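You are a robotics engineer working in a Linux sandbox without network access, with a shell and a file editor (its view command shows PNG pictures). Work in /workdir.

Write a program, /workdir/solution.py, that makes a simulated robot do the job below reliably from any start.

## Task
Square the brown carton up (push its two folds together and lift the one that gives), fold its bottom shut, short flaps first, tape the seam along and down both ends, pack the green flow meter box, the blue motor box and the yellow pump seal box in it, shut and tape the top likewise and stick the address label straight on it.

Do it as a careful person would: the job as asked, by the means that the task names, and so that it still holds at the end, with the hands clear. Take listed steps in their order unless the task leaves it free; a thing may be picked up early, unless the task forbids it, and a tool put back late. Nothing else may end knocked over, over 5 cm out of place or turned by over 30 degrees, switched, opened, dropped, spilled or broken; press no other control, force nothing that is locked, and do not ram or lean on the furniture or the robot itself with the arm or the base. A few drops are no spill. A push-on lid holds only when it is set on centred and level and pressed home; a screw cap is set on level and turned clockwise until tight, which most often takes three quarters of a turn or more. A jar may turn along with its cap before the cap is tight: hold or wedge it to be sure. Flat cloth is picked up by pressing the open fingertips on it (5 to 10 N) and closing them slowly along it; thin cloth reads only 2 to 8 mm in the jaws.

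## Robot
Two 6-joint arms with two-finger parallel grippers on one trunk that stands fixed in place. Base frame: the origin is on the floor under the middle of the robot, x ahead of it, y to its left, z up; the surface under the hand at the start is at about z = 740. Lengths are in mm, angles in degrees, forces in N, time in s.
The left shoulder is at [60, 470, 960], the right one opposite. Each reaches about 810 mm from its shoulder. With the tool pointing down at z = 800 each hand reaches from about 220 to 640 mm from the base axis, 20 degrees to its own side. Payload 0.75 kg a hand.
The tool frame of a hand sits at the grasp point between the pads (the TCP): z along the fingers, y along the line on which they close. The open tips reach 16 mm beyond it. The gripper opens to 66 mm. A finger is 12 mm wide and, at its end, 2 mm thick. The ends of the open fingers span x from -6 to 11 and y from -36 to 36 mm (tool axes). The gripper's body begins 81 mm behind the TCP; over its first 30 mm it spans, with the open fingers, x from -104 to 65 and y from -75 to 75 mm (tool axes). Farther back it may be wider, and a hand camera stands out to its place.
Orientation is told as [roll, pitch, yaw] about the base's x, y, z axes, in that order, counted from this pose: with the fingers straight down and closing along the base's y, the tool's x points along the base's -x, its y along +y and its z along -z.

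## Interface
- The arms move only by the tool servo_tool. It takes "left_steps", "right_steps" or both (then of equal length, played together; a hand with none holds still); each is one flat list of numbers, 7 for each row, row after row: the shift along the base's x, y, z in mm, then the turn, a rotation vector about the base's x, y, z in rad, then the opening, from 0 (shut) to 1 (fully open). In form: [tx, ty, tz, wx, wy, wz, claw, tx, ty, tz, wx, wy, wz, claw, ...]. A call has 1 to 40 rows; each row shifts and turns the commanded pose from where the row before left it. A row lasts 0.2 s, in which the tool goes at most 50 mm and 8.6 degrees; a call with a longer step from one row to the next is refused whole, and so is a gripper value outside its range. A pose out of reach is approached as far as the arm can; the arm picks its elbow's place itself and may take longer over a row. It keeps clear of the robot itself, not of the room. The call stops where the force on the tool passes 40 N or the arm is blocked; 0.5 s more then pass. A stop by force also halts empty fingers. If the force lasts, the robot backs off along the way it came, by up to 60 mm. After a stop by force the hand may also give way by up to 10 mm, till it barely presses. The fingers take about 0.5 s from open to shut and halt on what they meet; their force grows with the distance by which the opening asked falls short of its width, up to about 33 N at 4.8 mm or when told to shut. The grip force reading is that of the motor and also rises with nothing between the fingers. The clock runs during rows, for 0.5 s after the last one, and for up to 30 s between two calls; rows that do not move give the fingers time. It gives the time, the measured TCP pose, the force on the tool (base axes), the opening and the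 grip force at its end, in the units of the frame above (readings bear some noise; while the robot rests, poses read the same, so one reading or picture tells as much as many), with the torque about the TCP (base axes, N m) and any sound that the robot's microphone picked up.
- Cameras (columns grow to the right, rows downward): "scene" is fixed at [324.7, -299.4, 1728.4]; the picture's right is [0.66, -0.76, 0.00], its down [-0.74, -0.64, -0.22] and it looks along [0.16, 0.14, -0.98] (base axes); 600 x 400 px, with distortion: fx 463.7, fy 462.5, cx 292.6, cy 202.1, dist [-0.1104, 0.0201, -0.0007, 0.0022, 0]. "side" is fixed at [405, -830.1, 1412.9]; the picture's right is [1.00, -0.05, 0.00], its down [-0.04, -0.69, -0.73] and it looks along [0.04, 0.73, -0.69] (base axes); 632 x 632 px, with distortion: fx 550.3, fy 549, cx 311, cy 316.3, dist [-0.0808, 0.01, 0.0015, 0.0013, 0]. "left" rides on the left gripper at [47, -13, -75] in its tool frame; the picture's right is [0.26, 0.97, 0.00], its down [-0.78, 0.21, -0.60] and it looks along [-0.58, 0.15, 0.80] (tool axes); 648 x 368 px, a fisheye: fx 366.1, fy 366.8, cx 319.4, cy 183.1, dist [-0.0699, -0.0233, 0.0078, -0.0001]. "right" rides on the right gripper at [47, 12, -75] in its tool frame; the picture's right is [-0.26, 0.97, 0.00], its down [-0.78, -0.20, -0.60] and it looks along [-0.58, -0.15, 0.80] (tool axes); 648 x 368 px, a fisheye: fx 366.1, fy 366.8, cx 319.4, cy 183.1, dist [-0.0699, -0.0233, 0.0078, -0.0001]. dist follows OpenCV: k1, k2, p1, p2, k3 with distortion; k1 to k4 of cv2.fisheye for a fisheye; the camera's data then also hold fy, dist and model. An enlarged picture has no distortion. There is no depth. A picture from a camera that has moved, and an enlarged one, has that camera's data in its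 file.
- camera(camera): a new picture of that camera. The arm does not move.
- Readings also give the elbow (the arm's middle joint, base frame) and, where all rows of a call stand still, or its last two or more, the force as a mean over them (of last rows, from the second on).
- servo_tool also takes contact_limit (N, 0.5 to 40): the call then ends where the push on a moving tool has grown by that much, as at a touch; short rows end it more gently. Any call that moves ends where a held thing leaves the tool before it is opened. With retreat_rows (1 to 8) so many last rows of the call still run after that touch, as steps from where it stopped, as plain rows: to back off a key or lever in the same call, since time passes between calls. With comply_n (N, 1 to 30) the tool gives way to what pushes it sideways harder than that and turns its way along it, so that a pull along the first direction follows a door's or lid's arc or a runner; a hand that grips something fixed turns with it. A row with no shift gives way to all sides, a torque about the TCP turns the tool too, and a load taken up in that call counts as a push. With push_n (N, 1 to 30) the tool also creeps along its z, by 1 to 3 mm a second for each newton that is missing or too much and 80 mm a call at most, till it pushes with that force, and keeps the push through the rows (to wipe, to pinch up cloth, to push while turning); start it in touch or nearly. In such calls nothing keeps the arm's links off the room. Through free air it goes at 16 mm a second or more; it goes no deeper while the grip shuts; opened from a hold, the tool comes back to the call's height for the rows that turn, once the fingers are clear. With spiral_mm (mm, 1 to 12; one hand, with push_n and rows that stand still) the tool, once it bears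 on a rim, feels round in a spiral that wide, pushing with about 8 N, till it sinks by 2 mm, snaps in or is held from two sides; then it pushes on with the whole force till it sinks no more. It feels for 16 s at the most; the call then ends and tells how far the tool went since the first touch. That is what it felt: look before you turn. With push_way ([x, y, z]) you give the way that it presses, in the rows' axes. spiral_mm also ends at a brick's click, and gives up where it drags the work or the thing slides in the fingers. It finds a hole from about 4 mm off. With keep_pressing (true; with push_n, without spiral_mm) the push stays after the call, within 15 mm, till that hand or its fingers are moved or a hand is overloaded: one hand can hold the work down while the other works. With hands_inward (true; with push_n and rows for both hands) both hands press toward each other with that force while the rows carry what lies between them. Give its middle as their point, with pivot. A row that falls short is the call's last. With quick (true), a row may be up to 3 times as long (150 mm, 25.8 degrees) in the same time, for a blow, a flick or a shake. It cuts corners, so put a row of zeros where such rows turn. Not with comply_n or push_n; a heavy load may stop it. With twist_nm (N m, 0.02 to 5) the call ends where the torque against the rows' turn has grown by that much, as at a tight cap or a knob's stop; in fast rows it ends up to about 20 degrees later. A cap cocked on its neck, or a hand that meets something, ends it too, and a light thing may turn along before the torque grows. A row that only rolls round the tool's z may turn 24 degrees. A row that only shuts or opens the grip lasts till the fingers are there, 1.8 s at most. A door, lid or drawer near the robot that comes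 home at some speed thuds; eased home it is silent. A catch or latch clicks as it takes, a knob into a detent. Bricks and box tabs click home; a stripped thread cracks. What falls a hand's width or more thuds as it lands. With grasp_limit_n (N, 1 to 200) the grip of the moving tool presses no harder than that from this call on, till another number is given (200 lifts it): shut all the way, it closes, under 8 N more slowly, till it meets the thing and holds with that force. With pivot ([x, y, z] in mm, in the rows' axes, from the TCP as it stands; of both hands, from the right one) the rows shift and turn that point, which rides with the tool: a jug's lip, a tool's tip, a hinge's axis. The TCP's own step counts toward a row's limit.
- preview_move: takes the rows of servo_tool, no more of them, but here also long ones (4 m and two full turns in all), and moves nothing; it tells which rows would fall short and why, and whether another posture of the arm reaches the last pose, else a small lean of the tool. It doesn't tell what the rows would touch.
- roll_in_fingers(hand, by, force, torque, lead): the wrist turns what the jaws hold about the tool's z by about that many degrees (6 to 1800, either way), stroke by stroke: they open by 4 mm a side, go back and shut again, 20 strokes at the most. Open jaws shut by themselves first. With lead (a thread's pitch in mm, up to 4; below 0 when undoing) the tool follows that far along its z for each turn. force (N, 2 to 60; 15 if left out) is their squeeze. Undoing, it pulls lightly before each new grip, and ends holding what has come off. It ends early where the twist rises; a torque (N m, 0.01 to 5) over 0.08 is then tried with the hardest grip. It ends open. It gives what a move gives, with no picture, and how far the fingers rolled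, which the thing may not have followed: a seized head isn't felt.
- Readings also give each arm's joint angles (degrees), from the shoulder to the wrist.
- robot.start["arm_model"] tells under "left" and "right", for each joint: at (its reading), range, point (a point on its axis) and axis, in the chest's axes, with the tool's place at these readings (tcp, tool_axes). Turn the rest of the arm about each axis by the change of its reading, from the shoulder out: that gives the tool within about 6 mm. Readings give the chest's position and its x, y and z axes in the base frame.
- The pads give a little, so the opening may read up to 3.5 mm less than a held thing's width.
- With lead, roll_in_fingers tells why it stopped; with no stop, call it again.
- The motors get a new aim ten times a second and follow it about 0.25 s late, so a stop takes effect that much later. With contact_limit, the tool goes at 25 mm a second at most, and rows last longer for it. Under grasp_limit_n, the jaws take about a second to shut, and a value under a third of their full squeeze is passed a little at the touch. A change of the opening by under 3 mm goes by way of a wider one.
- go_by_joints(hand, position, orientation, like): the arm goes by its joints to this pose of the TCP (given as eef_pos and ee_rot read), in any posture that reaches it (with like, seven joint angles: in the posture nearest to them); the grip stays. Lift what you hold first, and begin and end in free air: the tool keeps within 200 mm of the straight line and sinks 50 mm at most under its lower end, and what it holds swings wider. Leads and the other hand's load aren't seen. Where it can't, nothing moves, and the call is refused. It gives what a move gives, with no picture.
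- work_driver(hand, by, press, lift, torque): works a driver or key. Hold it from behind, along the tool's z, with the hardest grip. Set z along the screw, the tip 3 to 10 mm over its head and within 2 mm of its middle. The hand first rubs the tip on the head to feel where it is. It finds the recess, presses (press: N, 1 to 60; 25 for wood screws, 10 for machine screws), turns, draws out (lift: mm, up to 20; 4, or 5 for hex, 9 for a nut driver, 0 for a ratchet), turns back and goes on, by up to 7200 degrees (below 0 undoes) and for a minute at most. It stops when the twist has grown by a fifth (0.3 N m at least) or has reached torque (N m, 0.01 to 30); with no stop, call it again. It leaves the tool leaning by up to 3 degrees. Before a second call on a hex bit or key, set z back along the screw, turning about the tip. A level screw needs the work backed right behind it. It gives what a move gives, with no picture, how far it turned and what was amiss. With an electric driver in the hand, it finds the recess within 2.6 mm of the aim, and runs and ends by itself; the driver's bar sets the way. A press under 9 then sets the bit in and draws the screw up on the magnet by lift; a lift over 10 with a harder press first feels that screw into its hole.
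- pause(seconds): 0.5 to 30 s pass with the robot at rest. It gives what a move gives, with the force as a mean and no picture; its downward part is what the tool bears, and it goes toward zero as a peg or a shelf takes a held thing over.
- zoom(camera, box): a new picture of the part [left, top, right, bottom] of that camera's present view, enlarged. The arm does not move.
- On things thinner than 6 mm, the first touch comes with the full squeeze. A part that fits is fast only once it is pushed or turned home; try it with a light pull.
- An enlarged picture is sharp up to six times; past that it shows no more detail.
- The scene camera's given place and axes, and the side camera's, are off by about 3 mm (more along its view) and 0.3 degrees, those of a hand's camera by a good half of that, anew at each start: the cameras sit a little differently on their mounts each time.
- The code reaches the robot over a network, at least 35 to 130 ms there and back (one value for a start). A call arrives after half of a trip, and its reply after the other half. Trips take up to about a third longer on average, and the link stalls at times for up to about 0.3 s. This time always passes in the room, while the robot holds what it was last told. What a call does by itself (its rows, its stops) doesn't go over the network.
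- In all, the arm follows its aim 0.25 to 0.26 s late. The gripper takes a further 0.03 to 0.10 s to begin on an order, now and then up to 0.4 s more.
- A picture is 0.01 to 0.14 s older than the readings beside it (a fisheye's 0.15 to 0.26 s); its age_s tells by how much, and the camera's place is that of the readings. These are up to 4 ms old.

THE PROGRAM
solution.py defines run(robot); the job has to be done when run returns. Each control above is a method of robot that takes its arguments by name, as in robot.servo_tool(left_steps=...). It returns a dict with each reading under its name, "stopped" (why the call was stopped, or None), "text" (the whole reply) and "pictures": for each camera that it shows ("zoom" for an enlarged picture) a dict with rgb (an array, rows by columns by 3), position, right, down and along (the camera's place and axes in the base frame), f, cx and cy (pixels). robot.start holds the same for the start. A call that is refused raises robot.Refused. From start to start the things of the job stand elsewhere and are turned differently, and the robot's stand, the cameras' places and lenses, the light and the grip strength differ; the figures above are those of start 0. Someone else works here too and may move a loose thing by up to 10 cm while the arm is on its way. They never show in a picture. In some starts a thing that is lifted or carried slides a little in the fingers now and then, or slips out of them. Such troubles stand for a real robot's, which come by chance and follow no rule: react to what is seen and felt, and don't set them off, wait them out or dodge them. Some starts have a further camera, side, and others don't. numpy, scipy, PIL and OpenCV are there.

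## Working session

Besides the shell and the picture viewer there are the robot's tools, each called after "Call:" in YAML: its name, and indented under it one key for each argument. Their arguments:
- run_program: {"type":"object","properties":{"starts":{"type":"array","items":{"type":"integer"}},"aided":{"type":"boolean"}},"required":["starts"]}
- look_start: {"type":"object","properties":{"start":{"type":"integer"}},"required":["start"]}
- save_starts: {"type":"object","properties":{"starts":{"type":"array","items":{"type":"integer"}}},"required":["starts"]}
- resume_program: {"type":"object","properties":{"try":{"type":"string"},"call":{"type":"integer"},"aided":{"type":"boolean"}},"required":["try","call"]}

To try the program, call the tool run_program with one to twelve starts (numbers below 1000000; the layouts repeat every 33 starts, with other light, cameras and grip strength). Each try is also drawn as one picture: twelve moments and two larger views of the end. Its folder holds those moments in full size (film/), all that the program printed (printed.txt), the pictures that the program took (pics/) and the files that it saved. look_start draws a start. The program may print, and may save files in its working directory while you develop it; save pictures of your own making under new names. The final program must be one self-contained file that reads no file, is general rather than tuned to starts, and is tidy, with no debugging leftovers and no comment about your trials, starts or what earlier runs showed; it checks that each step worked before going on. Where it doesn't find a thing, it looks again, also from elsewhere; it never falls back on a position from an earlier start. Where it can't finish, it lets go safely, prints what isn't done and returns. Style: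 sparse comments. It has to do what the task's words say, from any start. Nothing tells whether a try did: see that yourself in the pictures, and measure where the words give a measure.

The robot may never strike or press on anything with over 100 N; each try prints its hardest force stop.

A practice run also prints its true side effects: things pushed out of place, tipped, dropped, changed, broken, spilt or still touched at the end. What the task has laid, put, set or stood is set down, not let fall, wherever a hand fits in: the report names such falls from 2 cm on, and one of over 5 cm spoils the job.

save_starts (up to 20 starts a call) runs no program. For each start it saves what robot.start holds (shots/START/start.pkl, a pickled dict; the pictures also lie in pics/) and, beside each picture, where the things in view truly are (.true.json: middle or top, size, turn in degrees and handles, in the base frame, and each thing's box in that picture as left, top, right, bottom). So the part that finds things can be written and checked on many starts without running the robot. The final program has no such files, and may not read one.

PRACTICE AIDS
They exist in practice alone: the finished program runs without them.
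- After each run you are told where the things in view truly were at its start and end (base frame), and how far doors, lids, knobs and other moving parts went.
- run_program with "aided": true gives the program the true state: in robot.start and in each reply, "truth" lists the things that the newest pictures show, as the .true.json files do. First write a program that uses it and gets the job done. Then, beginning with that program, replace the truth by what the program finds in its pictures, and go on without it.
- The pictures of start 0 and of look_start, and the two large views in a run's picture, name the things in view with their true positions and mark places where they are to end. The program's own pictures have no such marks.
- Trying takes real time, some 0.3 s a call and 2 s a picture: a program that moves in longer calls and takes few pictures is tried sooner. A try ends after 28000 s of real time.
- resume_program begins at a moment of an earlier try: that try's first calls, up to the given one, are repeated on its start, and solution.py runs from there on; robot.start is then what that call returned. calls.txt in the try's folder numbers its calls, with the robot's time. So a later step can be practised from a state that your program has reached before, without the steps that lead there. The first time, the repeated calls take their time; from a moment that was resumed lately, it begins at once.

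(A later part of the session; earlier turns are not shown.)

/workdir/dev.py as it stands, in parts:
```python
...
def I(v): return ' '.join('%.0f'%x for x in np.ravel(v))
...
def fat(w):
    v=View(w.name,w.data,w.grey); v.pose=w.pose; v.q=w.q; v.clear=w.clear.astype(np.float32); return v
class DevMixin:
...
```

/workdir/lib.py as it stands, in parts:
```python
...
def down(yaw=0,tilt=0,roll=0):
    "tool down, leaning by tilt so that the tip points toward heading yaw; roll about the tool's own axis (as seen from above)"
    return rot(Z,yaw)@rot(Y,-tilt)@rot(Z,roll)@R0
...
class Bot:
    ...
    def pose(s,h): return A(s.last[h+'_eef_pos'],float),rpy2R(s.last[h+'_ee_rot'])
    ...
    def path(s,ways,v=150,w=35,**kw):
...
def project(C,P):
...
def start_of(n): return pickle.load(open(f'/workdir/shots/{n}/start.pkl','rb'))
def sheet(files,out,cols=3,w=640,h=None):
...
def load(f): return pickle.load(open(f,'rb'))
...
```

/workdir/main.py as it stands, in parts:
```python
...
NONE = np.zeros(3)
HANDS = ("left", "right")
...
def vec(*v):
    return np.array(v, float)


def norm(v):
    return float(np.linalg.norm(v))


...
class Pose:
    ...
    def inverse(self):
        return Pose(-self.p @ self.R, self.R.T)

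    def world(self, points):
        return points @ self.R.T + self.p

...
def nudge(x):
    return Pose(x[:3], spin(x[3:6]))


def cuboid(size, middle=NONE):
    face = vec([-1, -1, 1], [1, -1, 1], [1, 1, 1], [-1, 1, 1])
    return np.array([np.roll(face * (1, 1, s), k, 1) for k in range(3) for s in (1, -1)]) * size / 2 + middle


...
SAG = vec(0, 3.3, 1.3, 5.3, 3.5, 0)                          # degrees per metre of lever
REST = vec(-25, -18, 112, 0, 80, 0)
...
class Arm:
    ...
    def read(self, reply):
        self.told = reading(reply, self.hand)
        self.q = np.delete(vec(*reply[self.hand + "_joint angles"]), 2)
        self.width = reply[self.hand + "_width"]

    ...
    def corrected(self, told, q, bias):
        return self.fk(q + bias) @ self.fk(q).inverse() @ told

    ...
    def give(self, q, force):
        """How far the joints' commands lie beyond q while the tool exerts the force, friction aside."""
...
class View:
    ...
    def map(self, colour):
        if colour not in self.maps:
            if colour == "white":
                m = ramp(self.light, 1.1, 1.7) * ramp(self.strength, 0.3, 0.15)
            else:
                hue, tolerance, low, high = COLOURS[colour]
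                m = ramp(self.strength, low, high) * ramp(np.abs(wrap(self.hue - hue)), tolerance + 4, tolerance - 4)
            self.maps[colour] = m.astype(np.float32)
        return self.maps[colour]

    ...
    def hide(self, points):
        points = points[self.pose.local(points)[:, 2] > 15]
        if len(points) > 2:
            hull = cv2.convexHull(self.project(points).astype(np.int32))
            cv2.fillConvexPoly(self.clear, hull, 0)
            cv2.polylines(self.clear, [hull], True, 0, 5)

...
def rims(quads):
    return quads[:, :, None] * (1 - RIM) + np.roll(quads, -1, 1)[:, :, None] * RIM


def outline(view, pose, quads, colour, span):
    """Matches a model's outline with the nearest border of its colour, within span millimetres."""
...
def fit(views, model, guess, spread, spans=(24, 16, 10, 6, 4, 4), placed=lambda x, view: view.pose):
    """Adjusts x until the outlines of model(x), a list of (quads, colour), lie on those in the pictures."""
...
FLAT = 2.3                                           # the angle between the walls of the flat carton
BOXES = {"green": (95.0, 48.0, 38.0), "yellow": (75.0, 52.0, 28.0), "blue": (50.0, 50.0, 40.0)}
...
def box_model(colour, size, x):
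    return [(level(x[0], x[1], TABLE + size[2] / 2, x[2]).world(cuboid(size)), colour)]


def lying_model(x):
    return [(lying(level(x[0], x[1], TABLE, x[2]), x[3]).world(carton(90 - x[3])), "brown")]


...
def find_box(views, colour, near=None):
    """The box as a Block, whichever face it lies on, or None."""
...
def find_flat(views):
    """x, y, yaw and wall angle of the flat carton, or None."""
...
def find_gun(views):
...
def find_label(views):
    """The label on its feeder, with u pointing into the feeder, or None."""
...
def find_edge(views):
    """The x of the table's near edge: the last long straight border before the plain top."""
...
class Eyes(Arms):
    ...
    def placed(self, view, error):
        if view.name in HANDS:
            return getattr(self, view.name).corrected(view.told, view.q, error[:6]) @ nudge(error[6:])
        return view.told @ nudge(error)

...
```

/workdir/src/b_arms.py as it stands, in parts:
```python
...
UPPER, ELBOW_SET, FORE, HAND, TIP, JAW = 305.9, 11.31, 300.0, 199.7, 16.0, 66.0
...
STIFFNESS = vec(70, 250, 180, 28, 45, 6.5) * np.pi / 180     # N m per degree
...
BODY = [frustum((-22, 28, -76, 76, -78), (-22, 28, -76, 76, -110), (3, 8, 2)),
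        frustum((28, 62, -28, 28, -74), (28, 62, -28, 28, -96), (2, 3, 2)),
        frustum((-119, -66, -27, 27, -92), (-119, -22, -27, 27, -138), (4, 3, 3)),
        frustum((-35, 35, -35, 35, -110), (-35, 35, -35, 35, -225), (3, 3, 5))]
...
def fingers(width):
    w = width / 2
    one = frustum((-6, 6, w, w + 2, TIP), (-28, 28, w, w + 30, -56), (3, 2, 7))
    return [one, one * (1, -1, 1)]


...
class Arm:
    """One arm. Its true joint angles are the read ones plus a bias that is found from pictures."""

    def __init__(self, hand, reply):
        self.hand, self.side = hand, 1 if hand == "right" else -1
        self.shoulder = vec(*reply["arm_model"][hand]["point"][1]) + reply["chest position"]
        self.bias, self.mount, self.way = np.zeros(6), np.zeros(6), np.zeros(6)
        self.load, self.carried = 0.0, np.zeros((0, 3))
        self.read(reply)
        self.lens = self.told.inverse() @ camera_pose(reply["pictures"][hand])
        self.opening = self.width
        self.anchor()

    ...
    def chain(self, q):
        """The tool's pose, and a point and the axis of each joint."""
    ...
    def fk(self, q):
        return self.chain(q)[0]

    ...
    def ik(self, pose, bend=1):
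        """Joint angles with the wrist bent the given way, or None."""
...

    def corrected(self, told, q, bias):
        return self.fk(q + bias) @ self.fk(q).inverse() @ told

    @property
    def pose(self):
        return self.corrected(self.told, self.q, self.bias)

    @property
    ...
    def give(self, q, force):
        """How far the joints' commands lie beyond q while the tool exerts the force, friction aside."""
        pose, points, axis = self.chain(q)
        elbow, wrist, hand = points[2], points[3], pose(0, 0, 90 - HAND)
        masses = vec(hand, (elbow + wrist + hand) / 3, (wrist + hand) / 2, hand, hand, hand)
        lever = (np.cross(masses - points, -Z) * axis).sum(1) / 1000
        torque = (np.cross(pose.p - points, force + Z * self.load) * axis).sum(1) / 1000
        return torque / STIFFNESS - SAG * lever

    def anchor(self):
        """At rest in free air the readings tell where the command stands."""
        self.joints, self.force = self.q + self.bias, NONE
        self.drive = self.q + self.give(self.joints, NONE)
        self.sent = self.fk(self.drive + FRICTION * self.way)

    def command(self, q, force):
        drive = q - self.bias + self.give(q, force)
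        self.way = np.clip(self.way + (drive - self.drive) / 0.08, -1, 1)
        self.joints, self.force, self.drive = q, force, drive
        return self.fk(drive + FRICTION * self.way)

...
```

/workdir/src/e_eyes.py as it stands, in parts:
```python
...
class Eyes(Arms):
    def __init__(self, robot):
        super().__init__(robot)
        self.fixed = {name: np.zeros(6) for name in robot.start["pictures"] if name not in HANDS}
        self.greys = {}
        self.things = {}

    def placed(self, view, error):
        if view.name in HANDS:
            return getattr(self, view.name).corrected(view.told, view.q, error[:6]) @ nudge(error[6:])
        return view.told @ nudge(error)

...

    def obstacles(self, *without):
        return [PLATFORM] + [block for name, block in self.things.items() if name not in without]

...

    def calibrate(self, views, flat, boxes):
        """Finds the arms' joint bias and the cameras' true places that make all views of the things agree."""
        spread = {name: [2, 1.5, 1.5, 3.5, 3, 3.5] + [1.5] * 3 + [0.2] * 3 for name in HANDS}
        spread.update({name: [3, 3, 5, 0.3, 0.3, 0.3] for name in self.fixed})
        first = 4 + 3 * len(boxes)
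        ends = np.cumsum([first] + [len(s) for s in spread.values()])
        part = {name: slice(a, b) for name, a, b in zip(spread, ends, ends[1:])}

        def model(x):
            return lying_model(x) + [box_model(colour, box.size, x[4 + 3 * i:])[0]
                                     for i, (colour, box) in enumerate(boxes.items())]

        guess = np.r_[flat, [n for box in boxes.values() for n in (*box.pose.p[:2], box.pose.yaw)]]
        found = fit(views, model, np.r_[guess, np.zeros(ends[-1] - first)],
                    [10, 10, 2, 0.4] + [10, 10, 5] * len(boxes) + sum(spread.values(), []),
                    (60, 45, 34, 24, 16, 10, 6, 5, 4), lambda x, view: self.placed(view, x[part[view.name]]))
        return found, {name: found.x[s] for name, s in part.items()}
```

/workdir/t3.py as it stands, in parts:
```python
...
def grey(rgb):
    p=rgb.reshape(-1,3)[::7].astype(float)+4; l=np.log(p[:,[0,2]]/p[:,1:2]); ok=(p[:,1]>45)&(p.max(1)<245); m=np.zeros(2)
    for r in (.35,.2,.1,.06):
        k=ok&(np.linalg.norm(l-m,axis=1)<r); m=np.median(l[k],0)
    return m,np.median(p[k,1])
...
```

```bash
cd /workdir; ./rl 061 5; for s in 0 6 11 19 23; do ./rl 061 $s '^(touch|flat|one|two|want)' | tr '\n' ';'; echo; done; grep -h -A3 '^cal' runs/061*/log.txt | grep -v '^#\|MARK' | cut -c1-420
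```

```text
== 061_start5
#1 4s run:7 L 318 590 1044 e -0 0 -2 r0 w66 | R 318 -590 1044 e -2 1 -1 r0 w66 | c 380 -260 746 y-90 t0 
#4 9s run:11 L 420 197 1020 e -1 -1 -0 r0 w66 | R 341 -267 984 e 1 0 -1 r1 w66 | c 380 -260 746 y-90 t0 lw=2 
#8 13s run:11 L 426 197 1019 e -0 1 -1 r0 w66 | R 263 -363 1001 e 0 0 1 r0 w66 | c 380 -260 746 y-90 t0 lw=2 
#12 17s run:11 L 255 95 1094 e -2 1 -0 r0 w66 | R 347 -267 985 e -1 -2 -5 r1 w66 | c 380 -260 746 y-90 t0 lw=2 
#16 20s run:11 L 422 -18 995 e 2 0 1 r0 w66 | R 501 -364 998 e -1 -2 4 r1 w66 | c 380 -260 746 y-90 t0 lw=2 
#20 26s run:11 L 499 -16 1000 e 0 2 1 r0 w66 | R 412 -180 982 e -2 3 1 r1 w66 | c 380 -260 746 y-90 t0 lw=2 
#25 39s run:11 L 263 -5 1085 e -3 -2 1 r0 w66 | R 413 -365 994 e -0 -1 -1 r0 w66 | c 380 -260 746 y-90 t0 lw=2 
#29 48s run:11 L 260 99 1094 e -0 1 -4 r0 w66 | R 272 -180 991 e 0 -0 1 r1 w66 | c 380 -260 746 y-90 t0 lw=2 
#33 57s run:13 L 318 590 1044 e -0 -2 1 r1 w66 | R 318 -590 1044 e -0 2 0 r1 w66 | c 380 -260 746 y-90 t0 
cal 0.9405303863944136 19714.355067059158 [ 379.  -179.6  -90.2    2.   336.5  102.6   17.6  364.7  188.7  154.9    0.9   -0.     0.1] {'left': array([ 0.9, -0. ,  0.1, -1.9, -0.7, -1.6,  1.5,  0.3,  3.1, -0.2,  0. , -0.
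MARK cal 34 t 60
flat [ 379.4 -179.5  -90.4    2. ] [380.0, -180.0, 742.0] -90.0
#37 63s run:21 R 376 -260 817 e -2 -1 -2 r1 w66 | c 380 -260 746 y-90 t0 lw=2 
#38 64s run:21 R 376 -260 787 e -1 0 -0 r0 w66 | c 380 -260 746 y-90 t0 lw=2 
#39 66s run:21 R 376 -259 747 e -1 -1 23 r0 w66 | c 380 -260 746 y-90 t0 lw=2 STOP
#40 67s run:21 R 376 -260 770 e 0 -0 0 r0 w66 F 0 0 -1 | c 380 -260 746 y-90 t0 lw=2 
touch [ 378.6 -260.2  754.6]
#41 68s run:22 R 376 -260 767 e -1 -1 3 r0 w66 F 0 0 -10 | c 380 -260 746 y-90 t0 lw=2 
#42 70s run:22 R 416 -260 767 e 4 -2 4 r1 w66 F 5 0 -10 | c 424 -261 747 y-90 t1 lw=2 
#43 71s run:22 R 416 -260 767 e 4 1 7 r1 w66 | c 424 -261 746 y-90 t0 lw=2 
#44 72s run:22 R 416 -260 847 e 3 3 6 r1 w66 | c 424 -261 746 y-90 t0 lw=2 
#45 76s run:22 R 318 -590 1044 e -1 0 0 r0 w66 | c 424 -261 746 y-90 t0 
one [ 424.3 -180.7  -90.9    2.2] [425.0, -181.0, 742.0] -90.0
#48 82s run:25 L 421 -104 814 e -4 -3 -3 r1 w0 | R 419 -402 817 e -2 -2 -3 r0 w0 | c 424 -261 746 y-90 t0 lw=2 
#49 83s run:25 L 421 -104 784 e 5 3 -0 r1 w0 | R 419 -402 787 e 0 -1 -0 r0 w0 | c 424 -261 746 y-90 t0 lw=2 
#50 84s run:25 L 421 -104 784 e -2 -1 -2 r1 w0 | c 424 -261 746 y-90 t0 lw=2 
#51 85s run:25 L 421 -104 784 e 1 1 -2 r0 w0 | c 424 -261 746 y-90 t0 lw=2 
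#52 86s run:26 L 422 -103 743 e -1 -0 39 r0 w0 | c 424 -261 746 y-90 t0 lw=2 STOP
#53 87s run:26 L 421 -103 782 e -3 5 -3 r2 w0 F 0 0 -1 | c 424 -261 746 y-90 t0 lw=2 
touch [ 423.  -104.9  765. ]
#54 88s run:26 R 419 -402 747 e -3 0 33 r1 w0 | c 424 -261 746 y-90 t0 lw=2 STOP
#55 89s run:26 R 417 -402 781 e -4 -1 1 r1 w0 F 0 0 -1 | c 424 -261 746 y-90 t0 lw=2 
touch [ 415.  -401.3  765.6]
#56 90s run:27 L 421 -104 764 e -5 8 2 r3 w0 F 0 0 -10 | R 419 -402 767 e -6 -2 4 r1 w0 F 0 0 -10 | c 424 -262 746 y-90 t0 lw=2 
#57 92s run:27 L 382 -108 764 e 2 9 2 r2 w0 F 0 0 -10 | R 455 -398 767 e -4 -4 4 r1 w0 F 0 0 -10 | c 430 -260 746 y-78 t0 lw=2 
#58 94s run:27 L 382 -108 764 e -6 -2 7 r1 w0 | R 455 -398 767 e 6 -3 10 r1 w0 | c 430 -260 746 y-77 t0 lw=2 
#59 95s run:27 L 382 -108 844 e -7 -2 3 r1 w0 | R 455 -398 847 e 5 -3 10 r1 w0 | c 430 -260 746 y-77 t0 lw=2 
#60 101s run:27 L 318 590 1044 e 2 1 4 r0 w0 | R 318 -590 1044 e -1 1 1 r0 w0 | c 430 -260 746 y-77 t0 
want [ 403.6 -183.1  740. ] -75.88055372802339
two [ 411.5 -182.2  -77.3    1.9] [412.0, -183.0, 742.0] -77.0
== 061_start0;flat [ 448.7 -199.5  -71.9    2. ] [444.0, -203.0, 742.0] -72.0;touch [ 474.1 -274.5  754.6];one [ 475.7 -204.8  -69.4    2. ] [471.0, -208.0, 742.0] -70.0;
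== 061_start6;flat [ 481.7 -134.6  -90.7    1.9] [480.0, -130.0, 742.0] -90.0;touch [ 479.2 -214.7  766.8];one [ 488.5 -134.8  -91.3    1.9] [487.0, -130.0, 742.0] -91.0;touch [486.6 -62.6 770. ];touch [ 478.6 -356.6  750.8];want [ 467.8 -137.   740. ] -76.33141924011785;two [ 475.5 -132.   -79.4    1.9] [474.0, -127.0, 742.0] -79.0;
== 061_start11;flat [ 394.8 -141.2  -91.8    1.9] [390.0, -139.0, 742.0] -92.0;touch [ 391.4 -223.   771.6];one [ 436.5 -140.6  -93.4    2. ] [432.0, -138.0, 742.0] -93.0;touch [437.9 -67.9 770.2];touch [ 418.2 -361.7  766.1];want [ 415.7 -142.1  740. ] -78.3963338498736;two [ 421.1 -139.5  -79.9    2. ] [417.0, -137.0, 742.0] -80.0;
== 061_start19;flat [ 388.4 -266.8  -78.5    1.4] [383.0, -273.0, 742.0] -79.0;touch [ 403.4 -345.8  751.8];one [ 421.3 -268.3  -73.8    1.5] [416.0, -275.0, 742.0] -74.0;
== 061_start23;flat [ 391.7 -107.8  -82.6    1.3] [393.0, -111.0, 742.0] -83.0;touch [ 402.3 -189.2  773.1];one [ 444.6 -112.2  -86.2    1.2] [446.0, -115.0, 742.0] -87.0;touch [437.  -37.5 759. ];touch [ 445.3 -336.3  753.9];want [ 424.1 -116.3  740. ] -71.15975590478017;two [ 426.1 -114.4  -78.5    1.2] [428.0, -117.0, 742.0] -79.0;
cal 0.9334934901960521 28335.254328239094 [ 448.9 -199.5  -71.8    1.7  386.5  -10.8   20.   325.5  104.1  -75.2  575.1  -21.3  -92.8] {'left': array([-1.8,  0.1,  0.2,  2.7,  3.3, -1.8,  0.2,  1.9, -2.3, -0.1,  0.3,  0.2]), 'right': array([-1.2,  0.3, -0.6,  4.5, -0.5,  2.7,  1.6,  2.1, -1.6, -0.1, -0.2, -0.2]), 'scene': array([ 0. ,  0. , 10. ,  0.1,  0. , -0.4]), 'side': array([ 2.4, -1.8,  4. ,  0.2, -0.2, -0.8])
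flat [ 448.7 -199.5  -71.9    2. ] [444.0, -203.0, 742.0] -72.0
--
cal 0.9449265030824089 20057.143881161923 [ 394.6 -140.8  -91.8    1.9  355.5  127.8   -2.7  440.8  228.2 -115.     0.2   -0.4    0.6] {'left': array([ 0.2, -0.4,  0.6,  0.2, -2.9,  0.7, -0.7, -1.8,  2.8, -0. , -0.1, -0. ]), 'right': array([ 0.5,  0.1, -0.2, -2.1, -0.8, -0.7, -0.6, -0.1, -0.2, -0.2,  0.2,  0.1]), 'scene': array([-1. ,  0.2,  3.4,  0.1, -0. , -0. ]), 'side': array([0., 0., 0., 0., 0., 0.])} 1.95783329
flat [ 394.8 -141.2  -91.8    1.9] [390.0, -139.0, 742.0] -92.0
--
cal 0.913908141879031 25275.999406096624 [ 388.7 -267.3  -78.6    1.2  442.1   24.1   75.1  541.3  -79.3   55.1  302.6  -25.1  154.1] {'left': array([ 1.1,  0.1,  0.1, -4.4, -0.2,  2.1, -0.7, -0.6,  2.2, -0. ,  0. ,  0. ]), 'right': array([ 0.7,  0.4, -0.2,  1. , -2.8,  2.4, -0.7,  2.8,  1.3,  0. ,  0.3,  0.2]), 'scene': array([-0.8, -1.5,  8.7,  0.2, -0.4, -0.8]), 'side': array([ 2.8, -0.7,  3.8, -0.2,  0.3, -0.3])}
flat [ 388.4 -266.8  -78.5    1.4] [383.0, -273.0, 742.0] -79.0
--
cal 0.895626070400767 20805.08320454094 [ 391.3 -107.9  -82.4    1.2  314.1  237.3   99.4  418.1   88.   108.8   -2.    -0.5    0.9] {'left': array([-2. , -0.5,  0.9,  3.7,  1.2,  2.1,  0.7,  0.1,  5.8, -0. ,  0.3,  0.2]), 'right': array([ 1.1,  0.2,  0.3, -1.2, -1.4,  3.3, -0.6,  0.4,  0.3, -0.1, -0. ,  0. ]), 'scene': array([ 0. ,  0.1,  6.8, -0.1,  0.2, -0.3]), 'side': array([ 2.1,  3.3,  5.2, -0. , -0.2, -0.7])} 
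flat [ 391.7 -107.8  -82.6    1.3] [393.0, -111.0, 742.0] -83.0
--
cal 0.9405303863944136 19714.355067059158 [ 379.  -179.6  -90.2    2.   336.5  102.6   17.6  364.7  188.7  154.9    0.9   -0.     0.1] {'left': array([ 0.9, -0. ,  0.1, -1.9, -0.7, -1.6,  1.5,  0.3,  3.1, -0.2,  0. , -0. ]), 'right': array([-0.8, -0.1, -0.1,  2.4,  0.5, -2. ,  0.6, -0.2,  0.9,  0.1,  0.1,  0. ]), 'scene': array([ 0.1,  0.1,  9.5, -0.1,  0.1,  0.4]), 'side': array([-0.8,  1.4, -7.7,  0.2, -0.2,  0. ])
flat [ 379.4 -179.5  -90.4    2. ] [380.0, -180.0, 742.0] -90.0
--
cal 0.9004535474162854 20982.766520397898 [ 481.5 -134.5  -90.7    1.9  344.9  170.  -106.5  577.    12.8  104.     1.9    0.5   -0.5] {'left': array([ 1.9,  0.5, -0.5, -4. , -1.7,  3.2,  1.3, -0.5,  0.5,  0.1,  0.2,  0.1]), 'right': array([-1. ,  0.3, -0.6,  0.7,  1.7, -0.8,  2.4, -0.5, -1.4, -0.1,  0.1,  0. ]), 'scene': array([-1.6,  3.2, -1.8, -0.2,  0.4,  0.2]), 'side': array([0.4, 0.3, 5.2, 0. , 0.2, 0.6])} 2.01
flat [ 481.7 -134.6  -90.7    1.9] [480.0, -130.0, 742.0] -90.0
```

```bash
cd /workdir; cat >> dev.py <<'E'
def views_of(run,lo=0,hi=999):
    V=[]; T={}
    for f in sorted(glob.glob(f'/workdir/runs/{run}/views/*.pkl')):
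        if lo<=int(os.path.basename(f)[:3])<=hi:
            w,t=pickle.load(open(f,'rb')); v=fat(w); v.n=int(os.path.basename(f)[:3]); v.truth=t; V.append(v); T.update(t)
    return V,T
def draw(v,M=(),box=None,rad=200,size=400,mask=True):
    im=v.data['rgb'][:,:,::-1].copy(); k=1; o=np.zeros(2)
    if mask: im[v.clear<.5]=(im[v.clear<.5]*.6+(70,0,0)).astype(np.uint8)
    if box is not None:
        c=v.project(np.array([box],float))[0]; r=rad*v.data['f']/norm(np.array(box)-v.pose.p); k=size/(2*r); o=c-r
        im=cv2.warpAffine(im,np.array([[k,0,-k*o[0]],[0,k,-k*o[1]]]),(size,size),flags=cv2.INTER_CUBIC)
    for Q,_ in M:
        for poly in v.project(rims(Q)).reshape(len(Q),-1,2): cv2.polylines(im,[((poly-o)*k*8).astype(np.int32)],True,(255,0,255),1,cv2.LINE_AA,3)
    return im
from lib import sheet
E
cat > t1.py <<'E'
from dev import *
ims=[]
NM={'green':'green flow meter box','yellow':'yellow pump seal box','blue':'blue motor box'}
for s in (0,5,6,11,19,23):
    V,T=views_of(f'061_start{s}',0,3); V2,T2=views_of(f'061_start{s}',0,33); T2.update(T)
    print(s,[(v.name,I(v.pose.p),v.grey) for v in V],[I([v.grey[1],*v.grey[0]*100]) for v in V2[2:] if v.name=='left'])
    for c in BOXES:
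        t=T2[NM[c]]; b=find_box(V,c); x=(*t['centre'][:2],t['yaw'])
        f=[fit(W,lambda x:box_model(c,BOXES[c],x),x,(20,20,20)) for W in (V,V[:1],V[1:])]
        print('  ',c,b and I(b.size),[(I(g.x-x),round(g.share,2),int(g.length)) for g in f])
        if b is None or b.size[2]!=BOXES[c][2]: ims+=[draw(v,box_model(c,BOXES[c],x),t['centre'],110,250) for v in V]
    g=find_gun(V); l=find_label(V); print('  gun',g and I([*g.p,g.yaw]),T2.get('red tape gun',{}).get('centre'),'label',l and I([*l.p,l.yaw]),find_edge(V))
sheet(ims,'v/a.png',4,250)
E
./py t1.py
```

```text
0 [('scene', '325 -299 1728', (array([-0.02,  0.04]), np.float64(128.0))), ('side', '405 -830 1413', (array([-0.,  0.]), np.float64(129.0)))] ['130 2 0', '128 2 0', '124 2 0', '112 2 0', '130 2 0', '130 1 0', '129 1 0']
   green 95 48 38 [('2 5 1', np.float64(0.5), 577), ('1 4 0', np.float64(0.7), 392), ('5 -4 -0', np.float64(1.0), 569)]
   yellow 75 52 28 [('4 4 1', np.float64(0.57), 609), ('0 4 1', np.float64(0.75), 456), ('6 -4 -0', np.float64(0.99), 462)]
   blue 50 50 40 [('5 6 3', np.float64(0.54), 453), ('1 5 -0', np.float64(0.64), 261), ('4 -6 3', np.float64(0.77), 339)]
  gun 479 -625 769 37 [476.0, -626.0, 769.0] label None 238.0
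5 [('scene', '206 -93 1791', (array([-0.01, -0.01]), np.float64(147.0))), ('side', '-558 862 1846', (array([-0.02,  0.02]), np.float64(145.0)))] ['139 -4 2', '144 -5 2', '125 -5 2', '142 -5 2', '137 -5 2', '143 -6 2', '149 -5 2']
   green 95 48 38 [('-1 4 0', np.float64(0.68), 683), ('3 5 -0', np.float64(0.78), 462), ('-7 -1 -1', np.float64(0.76), 352)]
   yellow None [('0 3 1', np.float64(0.5), 469), ('0 2 1', np.float64(0.6), 358), ('-8 -2 -0', np.float64(0.68), 251)]
   blue 50 50 40 [('-1 4 0', np.float64(0.61), 313), ('-1 4 0', np.float64(0.61), 313), ('0 0 0', 0.0, 0)]
  gun 401 -615 769 10 [399.0, -616.0, 769.0] label 469 113 815 0 202.0
6 [('scene', '50 -778 1233', (array([-0.02,  0.01]), np.float64(120.0))), ('side', '357 -11 1781', (array([-0.03,  0.05]), np.float64(123.0)))] ['108 2 0', '112 2 0', '112 1 0', '104 1 0', '113 2 0', '110 1 0', '109 2 0']
   green 95 48 38 [('2 -0 -2', np.float64(0.72), 918), ('4 15 1', np.float64(0.82), 466), ('3 -0 -0', np.float64(1.0), 672)]
   yellow None [('5 1 -0', np.float64(0.49), 536), ('7 14 -2', np.float64(0.67), 298), ('3 -3 -0', np.float64(0.73), 455)]
   blue 50 40 50 [('9 3 1', np.float64(0.39), 348), ('6 12 -1', np.float64(0.57), 232), ('4 1 0', np.float64(0.5), 249)]
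  gun 502 -567 769 10 [499.0, -566.0, 769.0] label 571 159 815 0 286.0
11 [('scene', '336 -24 1746', (array([-0.02,  0.03]), np.float64(141.0))), ('side', '157 605 1330', (array([-0.01,  0.  ]), np.float64(101.0)))] ['134 -4 4', '120 -4 3', '119 -5 3', '133 -4 3', '124 -5 3', '116 -5 3', '129 -4 3']
   green 95 48 38 [('-0 -0 0', np.float64(0.73), 486), ('-0 -0 0', np.float64(0.73), 486), ('0 0 0', 0.0, 0)]
   yellow 75 52 28 [('1 -2 0', np.float64(0.57), 370), ('1 -2 0', np.float64(0.57), 370), ('0 0 0', 0.0, 0)]
   blue None [('-1 -2 -0', np.float64(0.48), 250), ('-1 -2 -0', np.float64(0.48), 250), ('0 0 0', 0.0, 0)]
  gun 465 -555 769 -7 [465.0, -555.0, 769.0] label 562 175 815 -25 238.0
19 [('scene', '128 -304 1702', (array([0., 0.]), np.float64(97.0))), ('side', '859 -115 2001', (array([-0.09,  0.02]), np.float64(125.0)))] ['115 -5 3', '107 -5 3', '116 -5 3', '103 -5 3', '117 -5 3', '113 -5 3', '137 -5 3']
   green 95 38 48 [('3 -4 -0', np.float64(0.6), 743), ('4 -2 -0', np.float64(0.76), 436), ('3 -6 -0', np.float64(0.64), 432)]
   yellow 75 52 28 [('2 -4 -0', np.float64(0.87), 879), ('3 -5 -0', np.float64(0.78), 383), ('1 -5 -1', np.float64(0.97), 488)]
   blue 50 50 40 [('3 -5 0', np.float64(0.65), 619), ('0 -1 -1', np.float64(0.6), 311), ('4 -5 0', np.float64(0.8), 347)]
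  gun 469 -638 769 4 [464.0, -634.0, 769.0] label 542 42 815 2 236.0
23 [('scene', '343 -17 1802', (array([-0.01,  0.01]), np.float64(141.0))), ('side', '27 428 1548', (array([0.01, 0.  ]), np.float64(127.0)))] ['145 -4 6', '133 -4 6', '126 -4 6', '153 -4 6', '141 -4 6', '147 -5 6', '144 -4 6']
   green None [('-1 -1 0', np.float64(0.45), 576), ('-2 7 0', np.float64(0.69), 465), ('-1 -1 0', np.float64(0.74), 422)]
   yellow 75 52 28 [('-1 1 -0', np.float64(0.6), 704), ('-1 2 -1', np.float64(0.51), 330), ('-0 1 -0', np.float64(0.76), 391)]
   blue 50 50 40 [('-1 1 -1', np.float64(0.72), 687), ('-1 2 -0', np.float64(0.49), 268), ('-1 -1 -1', np.float64(0.98), 421)]
  gun 475 -523 769 12 [474.0, -530.0, 769.0] label 527 139 815 -21 232.0
```

View /workdir/v/a.png

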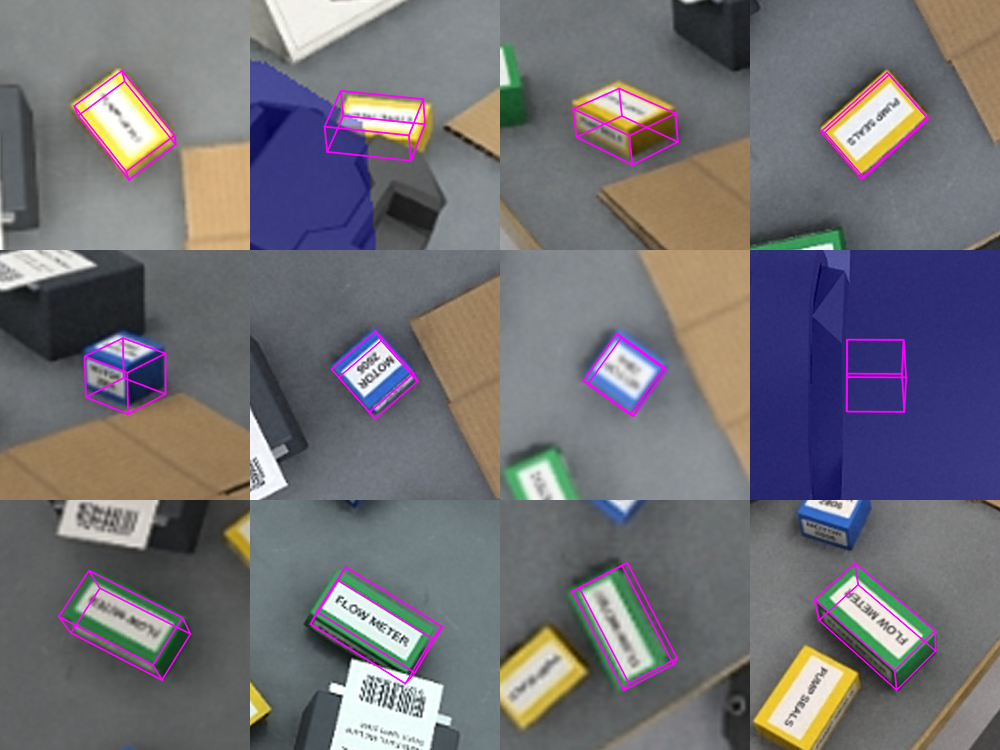

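```bash
cd /workdir; python3 - <<'E'
p='src/c_sight.py'; s=open(p).read()
s=s.replace("""            self.maps[colour] = m.astype(np.float32)
""","""            if colour in BOXES:
                printed = np.maximum(m, self.map("white") * cv2.dilate(m, np.ones((25, 25))))
                m = cv2.morphologyEx(printed, cv2.MORPH_CLOSE, np.ones((5, 5)))
            self.maps[colour] = m.astype(np.float32)
""")
open(p,'w').write(s)
E
./mk; cat > t2.py <<'E'
from dev import *
import lib
NM={'green':'green flow meter box','yellow':'yellow pump seal box','blue':'blue motor box'}
class R:
    def __init__(s,n): s.start=lib.start_of(n)
src=open('main.py').read()
def resid(views,model,x,placed):
    out=[]
    for v in views:
        E=[];W=[]
        for q,c in model(x):
            P=placed(x,v); m=outline(v,P,q,c,4)
            if m: i,n,b,w,l=m; E+=list(((v.project(rims(q).reshape(-1,3)[i],P)-b)*n).sum(-1)); W+=list(w*l)
        if E: out.append(np.sqrt(np.average(np.minimum(np.square(E),12),weights=np.array(W)+1e-9)))
    return np.sqrt(np.mean(np.square(out)))
for s in map(int,sys.argv[1:]):
    V,T=views_of(f'061_start{s}',0,33); e=Eyes(R(s))
    for a in e.both:
        W=[v for v in V if v.name==a.hand]; prev=REST
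        for v in W:
            v.way=np.sign(v.q-prev); prev=v.q; v.lever=-a.give(v.q,NONE)/np.maximum(SAG,1e-9)
        B={c:(*T[n]['centre'][:2],T[n]['yaw']) for c,n in NM.items()}
        def model(x):
            return lying_model((*(x[:2]+T['C']['centre'][:2]),T['C']['yaw']+x[2],2.3+x[3]))+[box_model(c,BOXES[c],b)[0] for c,b in B.items()]
        base=[.3,.3,.3,.3,2,1.5,1.5,3.5,3,3.5]+[1.5]*3+[.2]*3
        def P0(x,v,d=0): return a.corrected(v.told,v.q,x[4:10]+d)@nudge(x[10:16])
        x0=fit(W,model,np.zeros(16),base,(60,45,34,24,16,10,6,5,4),P0).x
        o=f"{s} {a.hand[0]} {resid(W,model,x0,P0):.2f} {x0[4:10]} {x0[10:13]}"
        for name,n,sd,d in (('flex',4,3,lambda y,v:np.r_[0,y*v.lever[1:5],0]),('way',6,.4,lambda y,v:y*v.way),('sgn',4,.4,lambda y,v:np.r_[0,y*np.tanh(v.lever[1:5]*60),0]),('gain',6,1,lambda y,v:y*(v.q-[30,10,100,0,70,0])/100)):
            P=lambda x,v:P0(x,v,d(x[16:],v))
            f=fit(W,model,np.zeros(16+n),base+[sd]*n,(60,45,34,24,16,10,6,5,4),P)
            o+=f"\n      {name} {resid(W,model,f.x,P):.2f} {f.x[16:]}"
        print(o.replace('  ',' '))
E
(./py t2.py 0 5 6 > /tmp/o1 2>&1 & ./py t2.py 11 19 23 > /tmp/o2 2>&1; wait; cat /tmp/o1 /tmp/o2 | paste - - - - - | tr -s ' \t')
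```

```text
0 l 1.28 [-1.48 -0.1 0.24 2.64 3.26 -1.93] [-0.21 1.62 -3.13]	 flex 1.19 [ 0.41 0.4 -0.37 -2.47]	 way 1.16 [ 0.07 -0.05 0.04 -0. 0.11 0.02]	 sgn 1.19 [ 0.01 0.01 -0.06 -0.12]	 gain 1.16 [0.37 1.22 0.85 0.11 0.47 0.11]
0 r 1.42 [-1.36 0.32 -0.37 4.48 -0.51 2.69] [ 0.8 1.96 -5.25]	 flex 0.99 [3.17 0.74 3.93 2.09]	 way 1.09 [ 0.04 -0.22 -0.39 -0.16 -0.07 -0.13]	 sgn 1.42 [-0.01 -0.01 0.31 0.11]	 gain 1.01 [ 0.49 1.01 -0.28 -0.4 -0.3 -0.04]
5 l 0.98 [ 0.81 -0.06 0.06 -1.86 -0.7 -1.53] [ 0.98 -0.15 3.71]	 flex 0.97 [-0.41 -0.22 0.29 0.47]	 way 0.91 [ 0.01 -0.04 -0.04 -0.03 -0.04 -0.03]	 sgn 0.99 [-0. 0. -0.04 -0.01]	 gain 0.92 [-0.39 -0.2 -0.14 0.03 -0.24 0. ]
5 r 0.90 [-0.9 -0.09 -0.08 2.37 0.53 -2.16] [0.73 0.13 0.76]	 flex 0.89 [-0.17 -1.56 -1.32 0.01]	 way 0.89 [ 0.01 -0.07 -0.02 0.03 0. 0.04]	 sgn 0.90 [-0. -0.01 -0.04 0. ]	 gain 0.90 [ 0.08 -0.09 0.1 0.06 0.08 0.04]
6 l 1.17 [ 1.88 0.31 -0.15 -4.05 -1.59 3.54] [ 1.59 1.45 -1.17]	 flex 1.12 [ 0.77 -0.25 1.23 0.75]	 way 1.11 [ 0.05 0.06 -0.01 -0.09 0.04 -0.11]	 sgn 1.20 [0. 0. 0.24 0.14]	 gain 1.07 [ 0.03 0.07 -0.34 -0.08 -0.03 0.11]
6 r 1.13 [-0.54 0.22 -0.57 0.66 1.68 -0.67] [ 3.12 -0. -0.71]	 flex 1.13 [-0.42 -0.63 -0.86 0.29]	 way 1.11 [-0.01 -0.09 -0.03 -0.01 -0.03 -0. ]	 sgn 1.13 [ 0.02 -0.03 -0.06 -0.01]	 gain 1.12 [ 0.02 -0.26 -0.02 -0.01 -0.02 0.13]
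11 l 1.11 [ 0.51 -0.23 0.71 0.12 -2.86 0.65] [ 1.03 -0.57 0.42]	 flex 0.92 [ 0.89 0.98 0.91 -0.6 ]	 way 0.98 [-0.01 0.07 0.06 0.02 0.04 -0.13]	 sgn 1.10 [-0.01 0.04 0.02 -0.01]	 gain 0.95 [ 0.18 0.45 0.02 -0.02 0.07 0.01]
11 r 0.96 [ 0.99 0.14 -0.13 -2.08 -0.76 -0.5 ] [-0.79 -2.22 -1.18]	 flex 0.91 [1.04 0.83 3.23 3.1 ]	 way 0.94 [ 0.06 -0.03 -0.01 -0.01 -0.04 0.01]	 sgn 0.96 [ 0. -0.01 0.13 -0.02]	 gain 0.89 [ 0.16 0.01 -0.39 -0.36 -0.36 0.09]
19 l 1.09 [ 1.6 -0.1 0.07 -4.35 -0.26 2.23] [-0.39 -0.61 2.38]	 flex 1.05 [-0.4 -1.56 -1.05 -1.91]	 way 1.04 [-0.02 -0.09 -0.06 -0.01 -0.04 -0. ]	 sgn 1.07 [ 0. -0. -0.07 -0.09]	 gain 1.07 [-0.15 -0.1 0.21 0.09 0.02 0.06]
19 r 1.53 [ 0.65 0.1 0.69 0.63 -2.75 2.71] [ 3.31 0.74 -1.24]	 flex 0.94 [ 4.9 1.12 3.53 -2.96]	 way 1.15 [ 0.06 0.44 0.02 -0.05 0.03 0.03]	 sgn 1.43 [0.02 0.03 0.34 0.34]	 gain 0.93 [ 0.73 1.55 -0.46 -0.43 -0.55 -0.24]
23 l 1.27 [-2.07 -0.67 0.8 3.69 1.16 1.72] [-1.66 -1.35 8.44]	 flex 1.10 [ 1. -0.84 -4.9 -4.27]	 way 1.31 [-0.06 -0.02 0.04 0.25 0.03 -0.02]	 sgn 1.11 [-0.01 0.04 -0.18 -0.23]	 gain 1.11 [-0.98 0.33 0.3 0.47 0.37 0. ]
23 r 1.11 [ 0.59 0.21 0.3 -1.14 -1.44 3.3 ] [-1.16 0.19 0.1 ]	 flex 1.08 [ 1.3 -1.72 -0.51 0.07]	 way 1.08 [0.02 0.18 0.11 0.05 0.02 0. ]	 sgn 1.11 [ 0.02 0.02 -0.02 0.01]	 gain 1.08 [ 0.09 0.44 0.06 -0.02 0.13 0.05]
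```

```bash
cd /workdir; python3 - <<'E'
p='src/b_arms.py'; s=open(p).read()
s=s.replace('''    """One arm. Its true joint angles are the read ones plus a bias that is found from pictures."""''','''    """One arm. Its true joint angles differ from the read ones by a bias and a flex, both found from pictures."""''')
s=s.replace("self.bias, self.mount, self.way = np.zeros(6), np.zeros(6), np.zeros(6)","self.error, self.way = np.zeros(10), np.zeros(6)")
s=s.replace('''    def corrected(self, told, q, bias):
        return self.fk(q + bias) @ self.fk(q).inverse() @ told

    @property
    def pose(self):
        return self.corrected(self.told, self.q, self.bias)
''','''    def levers(self, q):
        pose, points, axis = self.chain(q)
        elbow, wrist, hand = points[2], points[3], pose(0, 0, 90 - HAND)
        masses = vec(hand, (elbow + wrist + hand) / 3, (wrist + hand) / 2, hand, hand, hand)
        return (np.cross(masses - points, -Z) * axis).sum(1) / 1000

    def bias(self, levers, error=None):
        error = self.error if error is None else error
        return error[:6] + np.r_[0, error[6:10], 0] * (levers - (0, 0.3, 0.2, 0, 0, 0))

    @property
    def actual(self):
        return self.q + self.bias(self.levers(self.q))

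    @property
    def pose(self):
        return self.fk(self.actual) @ self.fk(self.q).inverse() @ self.told
''')
s=s.replace('''        """How far the joints' commands lie beyond q while the tool exerts the force, friction aside."""
        pose, points, axis = self.chain(q)
        elbow, wrist, hand = points[2], points[3], pose(0, 0, 90 - HAND)
        masses = vec(hand, (elbow + wrist + hand) / 3, (wrist + hand) / 2, hand, hand, hand)
        lever = (np.cross(masses - points, -Z) * axis).sum(1) / 1000
        torque = (np.cross(pose.p - points, force + Z * self.load) * axis).sum(1) / 1000
        return torque / STIFFNESS - SAG * lever
''','''        """How far the joints' commands lie from q while the tool is there and exerts the force, friction aside."""
        (pose, points, axis), levers = self.chain(q), self.levers(q)
        torque = (np.cross(pose.p - points, force + Z * self.load) * axis).sum(1) / 1000
        return torque / STIFFNESS - SAG * levers - self.bias(levers)
''')
s=s.replace('''        self.joints, self.force = self.q + self.bias, NONE
        self.drive = self.q + self.give(self.joints, NONE)''','''        self.joints, self.force = self.actual, NONE
        self.drive = self.joints + self.give(self.joints, NONE)''')
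s=s.replace("drive = q - self.bias + self.give(q, force)","drive = q + self.give(q, force)")
open(p,'w').write(s)
p='src/e_eyes.py'; s=open(p).read()
s=s.replace('''        self.fixed = {name: np.zeros(6) for name in robot.start["pictures"] if name not in HANDS}
''','''        self.mounts = {name: np.zeros(6) for name in robot.start["pictures"]}
''')
a=s.index("    def placed("); b=s.index("    def obstacles")
s=s[:a]+'''    def placed(self, view, mount, error=None):
        if view.name not in HANDS:
            return view.told @ nudge(mount)
        arm = getattr(self, view.name)
        return arm.fk(view.q + arm.bias(view.levers, error)) @ view.lens @ nudge(mount)

    def view(self, name):
        view = View(name, self.robot.camera(camera=name)["pictures"][name], self.greys.get(name))
        for arm in self.both:
            if arm.hand == name:
                view.q, view.levers, view.lens = arm.q, arm.levers(arm.q), arm.fk(arm.q).inverse() @ view.told
        view.pose = self.placed(view, self.mounts[name])
        for arm in self.both:
            tool, joints, _ = arm.chain(arm.actual)
            for part in fingers(arm.width) + BODY * (name != arm.hand):
                view.hide(tool.world(part))
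            for ends in (joints[1:3], joints[2:4]) * (name != arm.hand):
                view.hide(np.vstack([cuboid((66, 66, 66), end).reshape(-1, 3) for end in ends]))
        return view

    def look(self, *arms):
        return [self.view(name) for name in [*sorted(set(self.mounts) - set(HANDS)), *(arm.hand for arm in arms)]]

'''+s[b:]
a=s.index("    def calibrate")
s=s[:a]+'''    def calibrate(self, views, flat, boxes):
        """Finds the errors of the arms and of the cameras' mounts that make all views of the things agree."""
        spread = {name: [1.5] * 3 + [0.2] * 3 + [2, 1, 1, 3.5, 3, 3.5] + [FLEX] * 4 if name in HANDS
                  else [3, 3, 6, 0.3, 0.3, 0.3] for name in self.mounts}
        ends = np.cumsum([4 + 3 * len(boxes)] + [len(s) for s in spread.values()])
        part = {name: slice(a, b) for name, a, b in zip(spread, ends, ends[1:])}

        def model(x):
            return lying_model(x) + [box_model(colour, box.size, x[4 + 3 * i:])[0]
                                     for i, (colour, box) in enumerate(boxes.items())]

        def placed(x, view):
            return self.placed(view, *np.split(x[part[view.name]], [6]))

        guess = np.r_[flat, [n for box in boxes.values() for n in (*box.pose.p[:2], box.pose.yaw)]]
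        found = fit(views, model, np.r_[guess, np.zeros(ends[-1] - ends[0])],
                    [10, 10, 2, 0.1] + [10, 10, 5] * len(boxes) + sum(spread.values(), []),
                    (60, 45, 34, 24, 16, 10, 6, 5, 4), placed)
        if found.share < 0.75:
            return False
        for name in self.mounts:
            self.mounts[name] = found.x[part[name]][:6]
            self.greys[name] = tuple(np.median([v.grey[i] for v in views if v.name == name], 0) for i in (0, 1))
        for arm in self.both:
            arm.error = found.x[part[arm.hand]][6:]
            arm.anchor()
        return found
FLEX=2
'''
open(p,'w').write(s)
p='dev.py'; s=open(p).read()
s=s.replace("v=View(w.name,w.data,w.grey); v.pose=w.pose; v.q=w.q; v.clear","v=View(w.name,w.data,w.grey); v.__dict__.update({k:x for k,x in w.__dict__.items() if x is not None and k!='maps'}); v.clear")
open(p,'w').write(s)
E
./mk; cat > t2.py <<'E'
from dev import *
import lib
NM={'green':'green flow meter box','yellow':'yellow pump seal box','blue':'blue motor box'}
class R:
    def __init__(s,n): s.start=lib.start_of(n)
for s in map(int,sys.argv[1:]):
    V,T=views_of(f'061_start{s}',0,33); e=Eyes(R(s))
    for v in V:
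        if v.name in HANDS: a=getattr(e,v.name); v.levers=a.levers(v.q); v.lens=a.fk(v.q).inverse()@v.told
    top=[max(V[:2],key=lambda v:v.pose.w@-Z)]
    flat=find_flat(top); flat[3]=FLAT; B={c:b for c in BOXES for b in [find_box(top,c)] if b}
    P={}
    for fl in (.001,2,5):
        main.FLEX=fl; f=e.calibrate(V,flat,B); d=f.x[:2]-T['C']['centre'][:2]
        tcp=[(lambda a,q:a.fk(q+a.bias(a.levers(q))).p-a.fk(q).p-(*d,0))(a,a.ik(Pose(p,Rr))) for a,p,Rr in ((e.left,(390,-60,900),down(-70,45)),(e.right,(420,-200,900),down(60,25)))]
        print(s,fl,len(B),'%.3f'%f.share,'C',I(d),'%.1f'%(f.x[2]-T['C']['yaw']),'tcp',I(tcp[0]),'|',I(tcp[1]),'flex',I(e.left.error[6:]),'|',I(e.right.error[6:]),'mount',I(e.mounts['left'][:3]),'|',I(e.mounts['right'][:3]))
E
(./py t2.py 0 5 6 > /tmp/o1 2>&1 & ./py t2.py 11 19 23 > /tmp/o2 2>&1; wait; cat /tmp/o1 /tmp/o2)
```

```text
0 0.001 3 0.807 C 4 5 0.1 tcp 0 8 -5 | 2 -1 6 flex 0 -0 0 -0 | 0 0 0 0 mount -1 2 -3 | 2 3 -2
0 2 3 0.803 C 1 4 0.0 tcp 1 8 -6 | 3 -2 6 flex 1 -1 1 -1 | 2 1 3 1 mount -0 2 -4 | 2 3 -3
0 5 3 0.806 C 0 3 0.0 tcp 2 8 -6 | 3 -2 6 flex 1 -1 1 -1 | 2 1 3 2 mount 0 2 -4 | 2 3 -3
5 0.001 3 0.938 C -1 0 -0.2 tcp -4 -4 0 | 2 -1 2 flex -0 -0 -0 0 | -0 -0 -0 0 mount 1 1 3 | 1 -0 1
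5 2 3 0.938 C -0 1 -0.2 tcp -4 -4 0 | 1 -1 2 flex -0 -0 0 1 | -0 -2 -1 0 mount 1 1 3 | 1 -0 1
5 5 3 0.938 C -0 1 -0.2 tcp -4 -4 0 | 1 -1 2 flex -0 -0 1 1 | -0 -2 -2 0 mount 1 1 3 | 1 -0 1
6 0.001 3 0.895 C 2 -5 -0.6 tcp -11 -6 -0 | -0 -0 -1 flex 0 -0 0 -0 | -0 0 -0 0 mount 1 -0 1 | 2 -1 -2
6 2 3 0.897 C 2 -4 -0.6 tcp -11 -6 -0 | -0 -1 -0 flex 0 0 0 -0 | -0 -0 -1 -0 mount 1 -0 1 | 3 -1 -1
6 5 3 0.897 C 2 -4 -0.5 tcp -11 -6 -0 | -0 -1 -0 flex 0 0 0 -0 | -0 -0 -1 -0 mount 1 -0 1 | 3 -1 -1
11 0.001 3 0.942 C 5 -2 0.2 tcp -0 0 6 | -2 3 1 flex 0 -0 0 -0 | 0 -0 0 0 mount -1 -2 3 | -0 -0 -0
11 2 3 0.941 C 3 -1 0.3 tcp 1 -1 4 | -2 2 0 flex 1 0 -0 -1 | 0 0 2 2 mount -0 -2 1 | -1 -0 -1
11 5 3 0.942 C 3 -2 0.2 tcp 1 -1 4 | -2 2 0 flex 1 0 -0 -2 | 0 1 3 3 mount -0 -1 1 | -0 -0 -1
19 0.001 3 0.950 C 6 5 0.4 tcp -13 -7 -2 | -0 2 2 flex -0 -0 0 -0 | 0 -0 -0 -0 mount -0 -1 2 | -0 3 0
19 2 3 0.948 C 6 3 0.3 tcp -12 -7 -2 | 1 2 1 flex -0 -2 -1 -2 | 2 -1 -1 -1 mount -1 -1 3 | -0 3 -0
19 5 3 0.947 C 6 3 0.3 tcp -12 -7 -2 | 1 2 1 flex -0 -2 -1 -2 | 2 -1 -1 -1 mount -1 -1 3 | -0 3 -1
23 0.001 2 0.857 C -1 2 0.5 tcp 11 11 0 | 0 1 -2 flex 0 0 -0 -0 | 0 0 -0 -0 mount -1 1 6 | -0 -0 -1
23 2 2 0.860 C -3 3 0.4 tcp 12 10 -4 | 1 1 -2 flex 2 -0 -3 -3 | 1 -0 -1 -1 mount -1 1 3 | -0 -0 -1
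23 5 2 0.861 C -3 3 0.4 tcp 12 9 -5 | 1 1 -2 flex 2 -0 -4 -3 | 1 -0 -1 -1 mount -1 1 3 | -0 -0 -1
```

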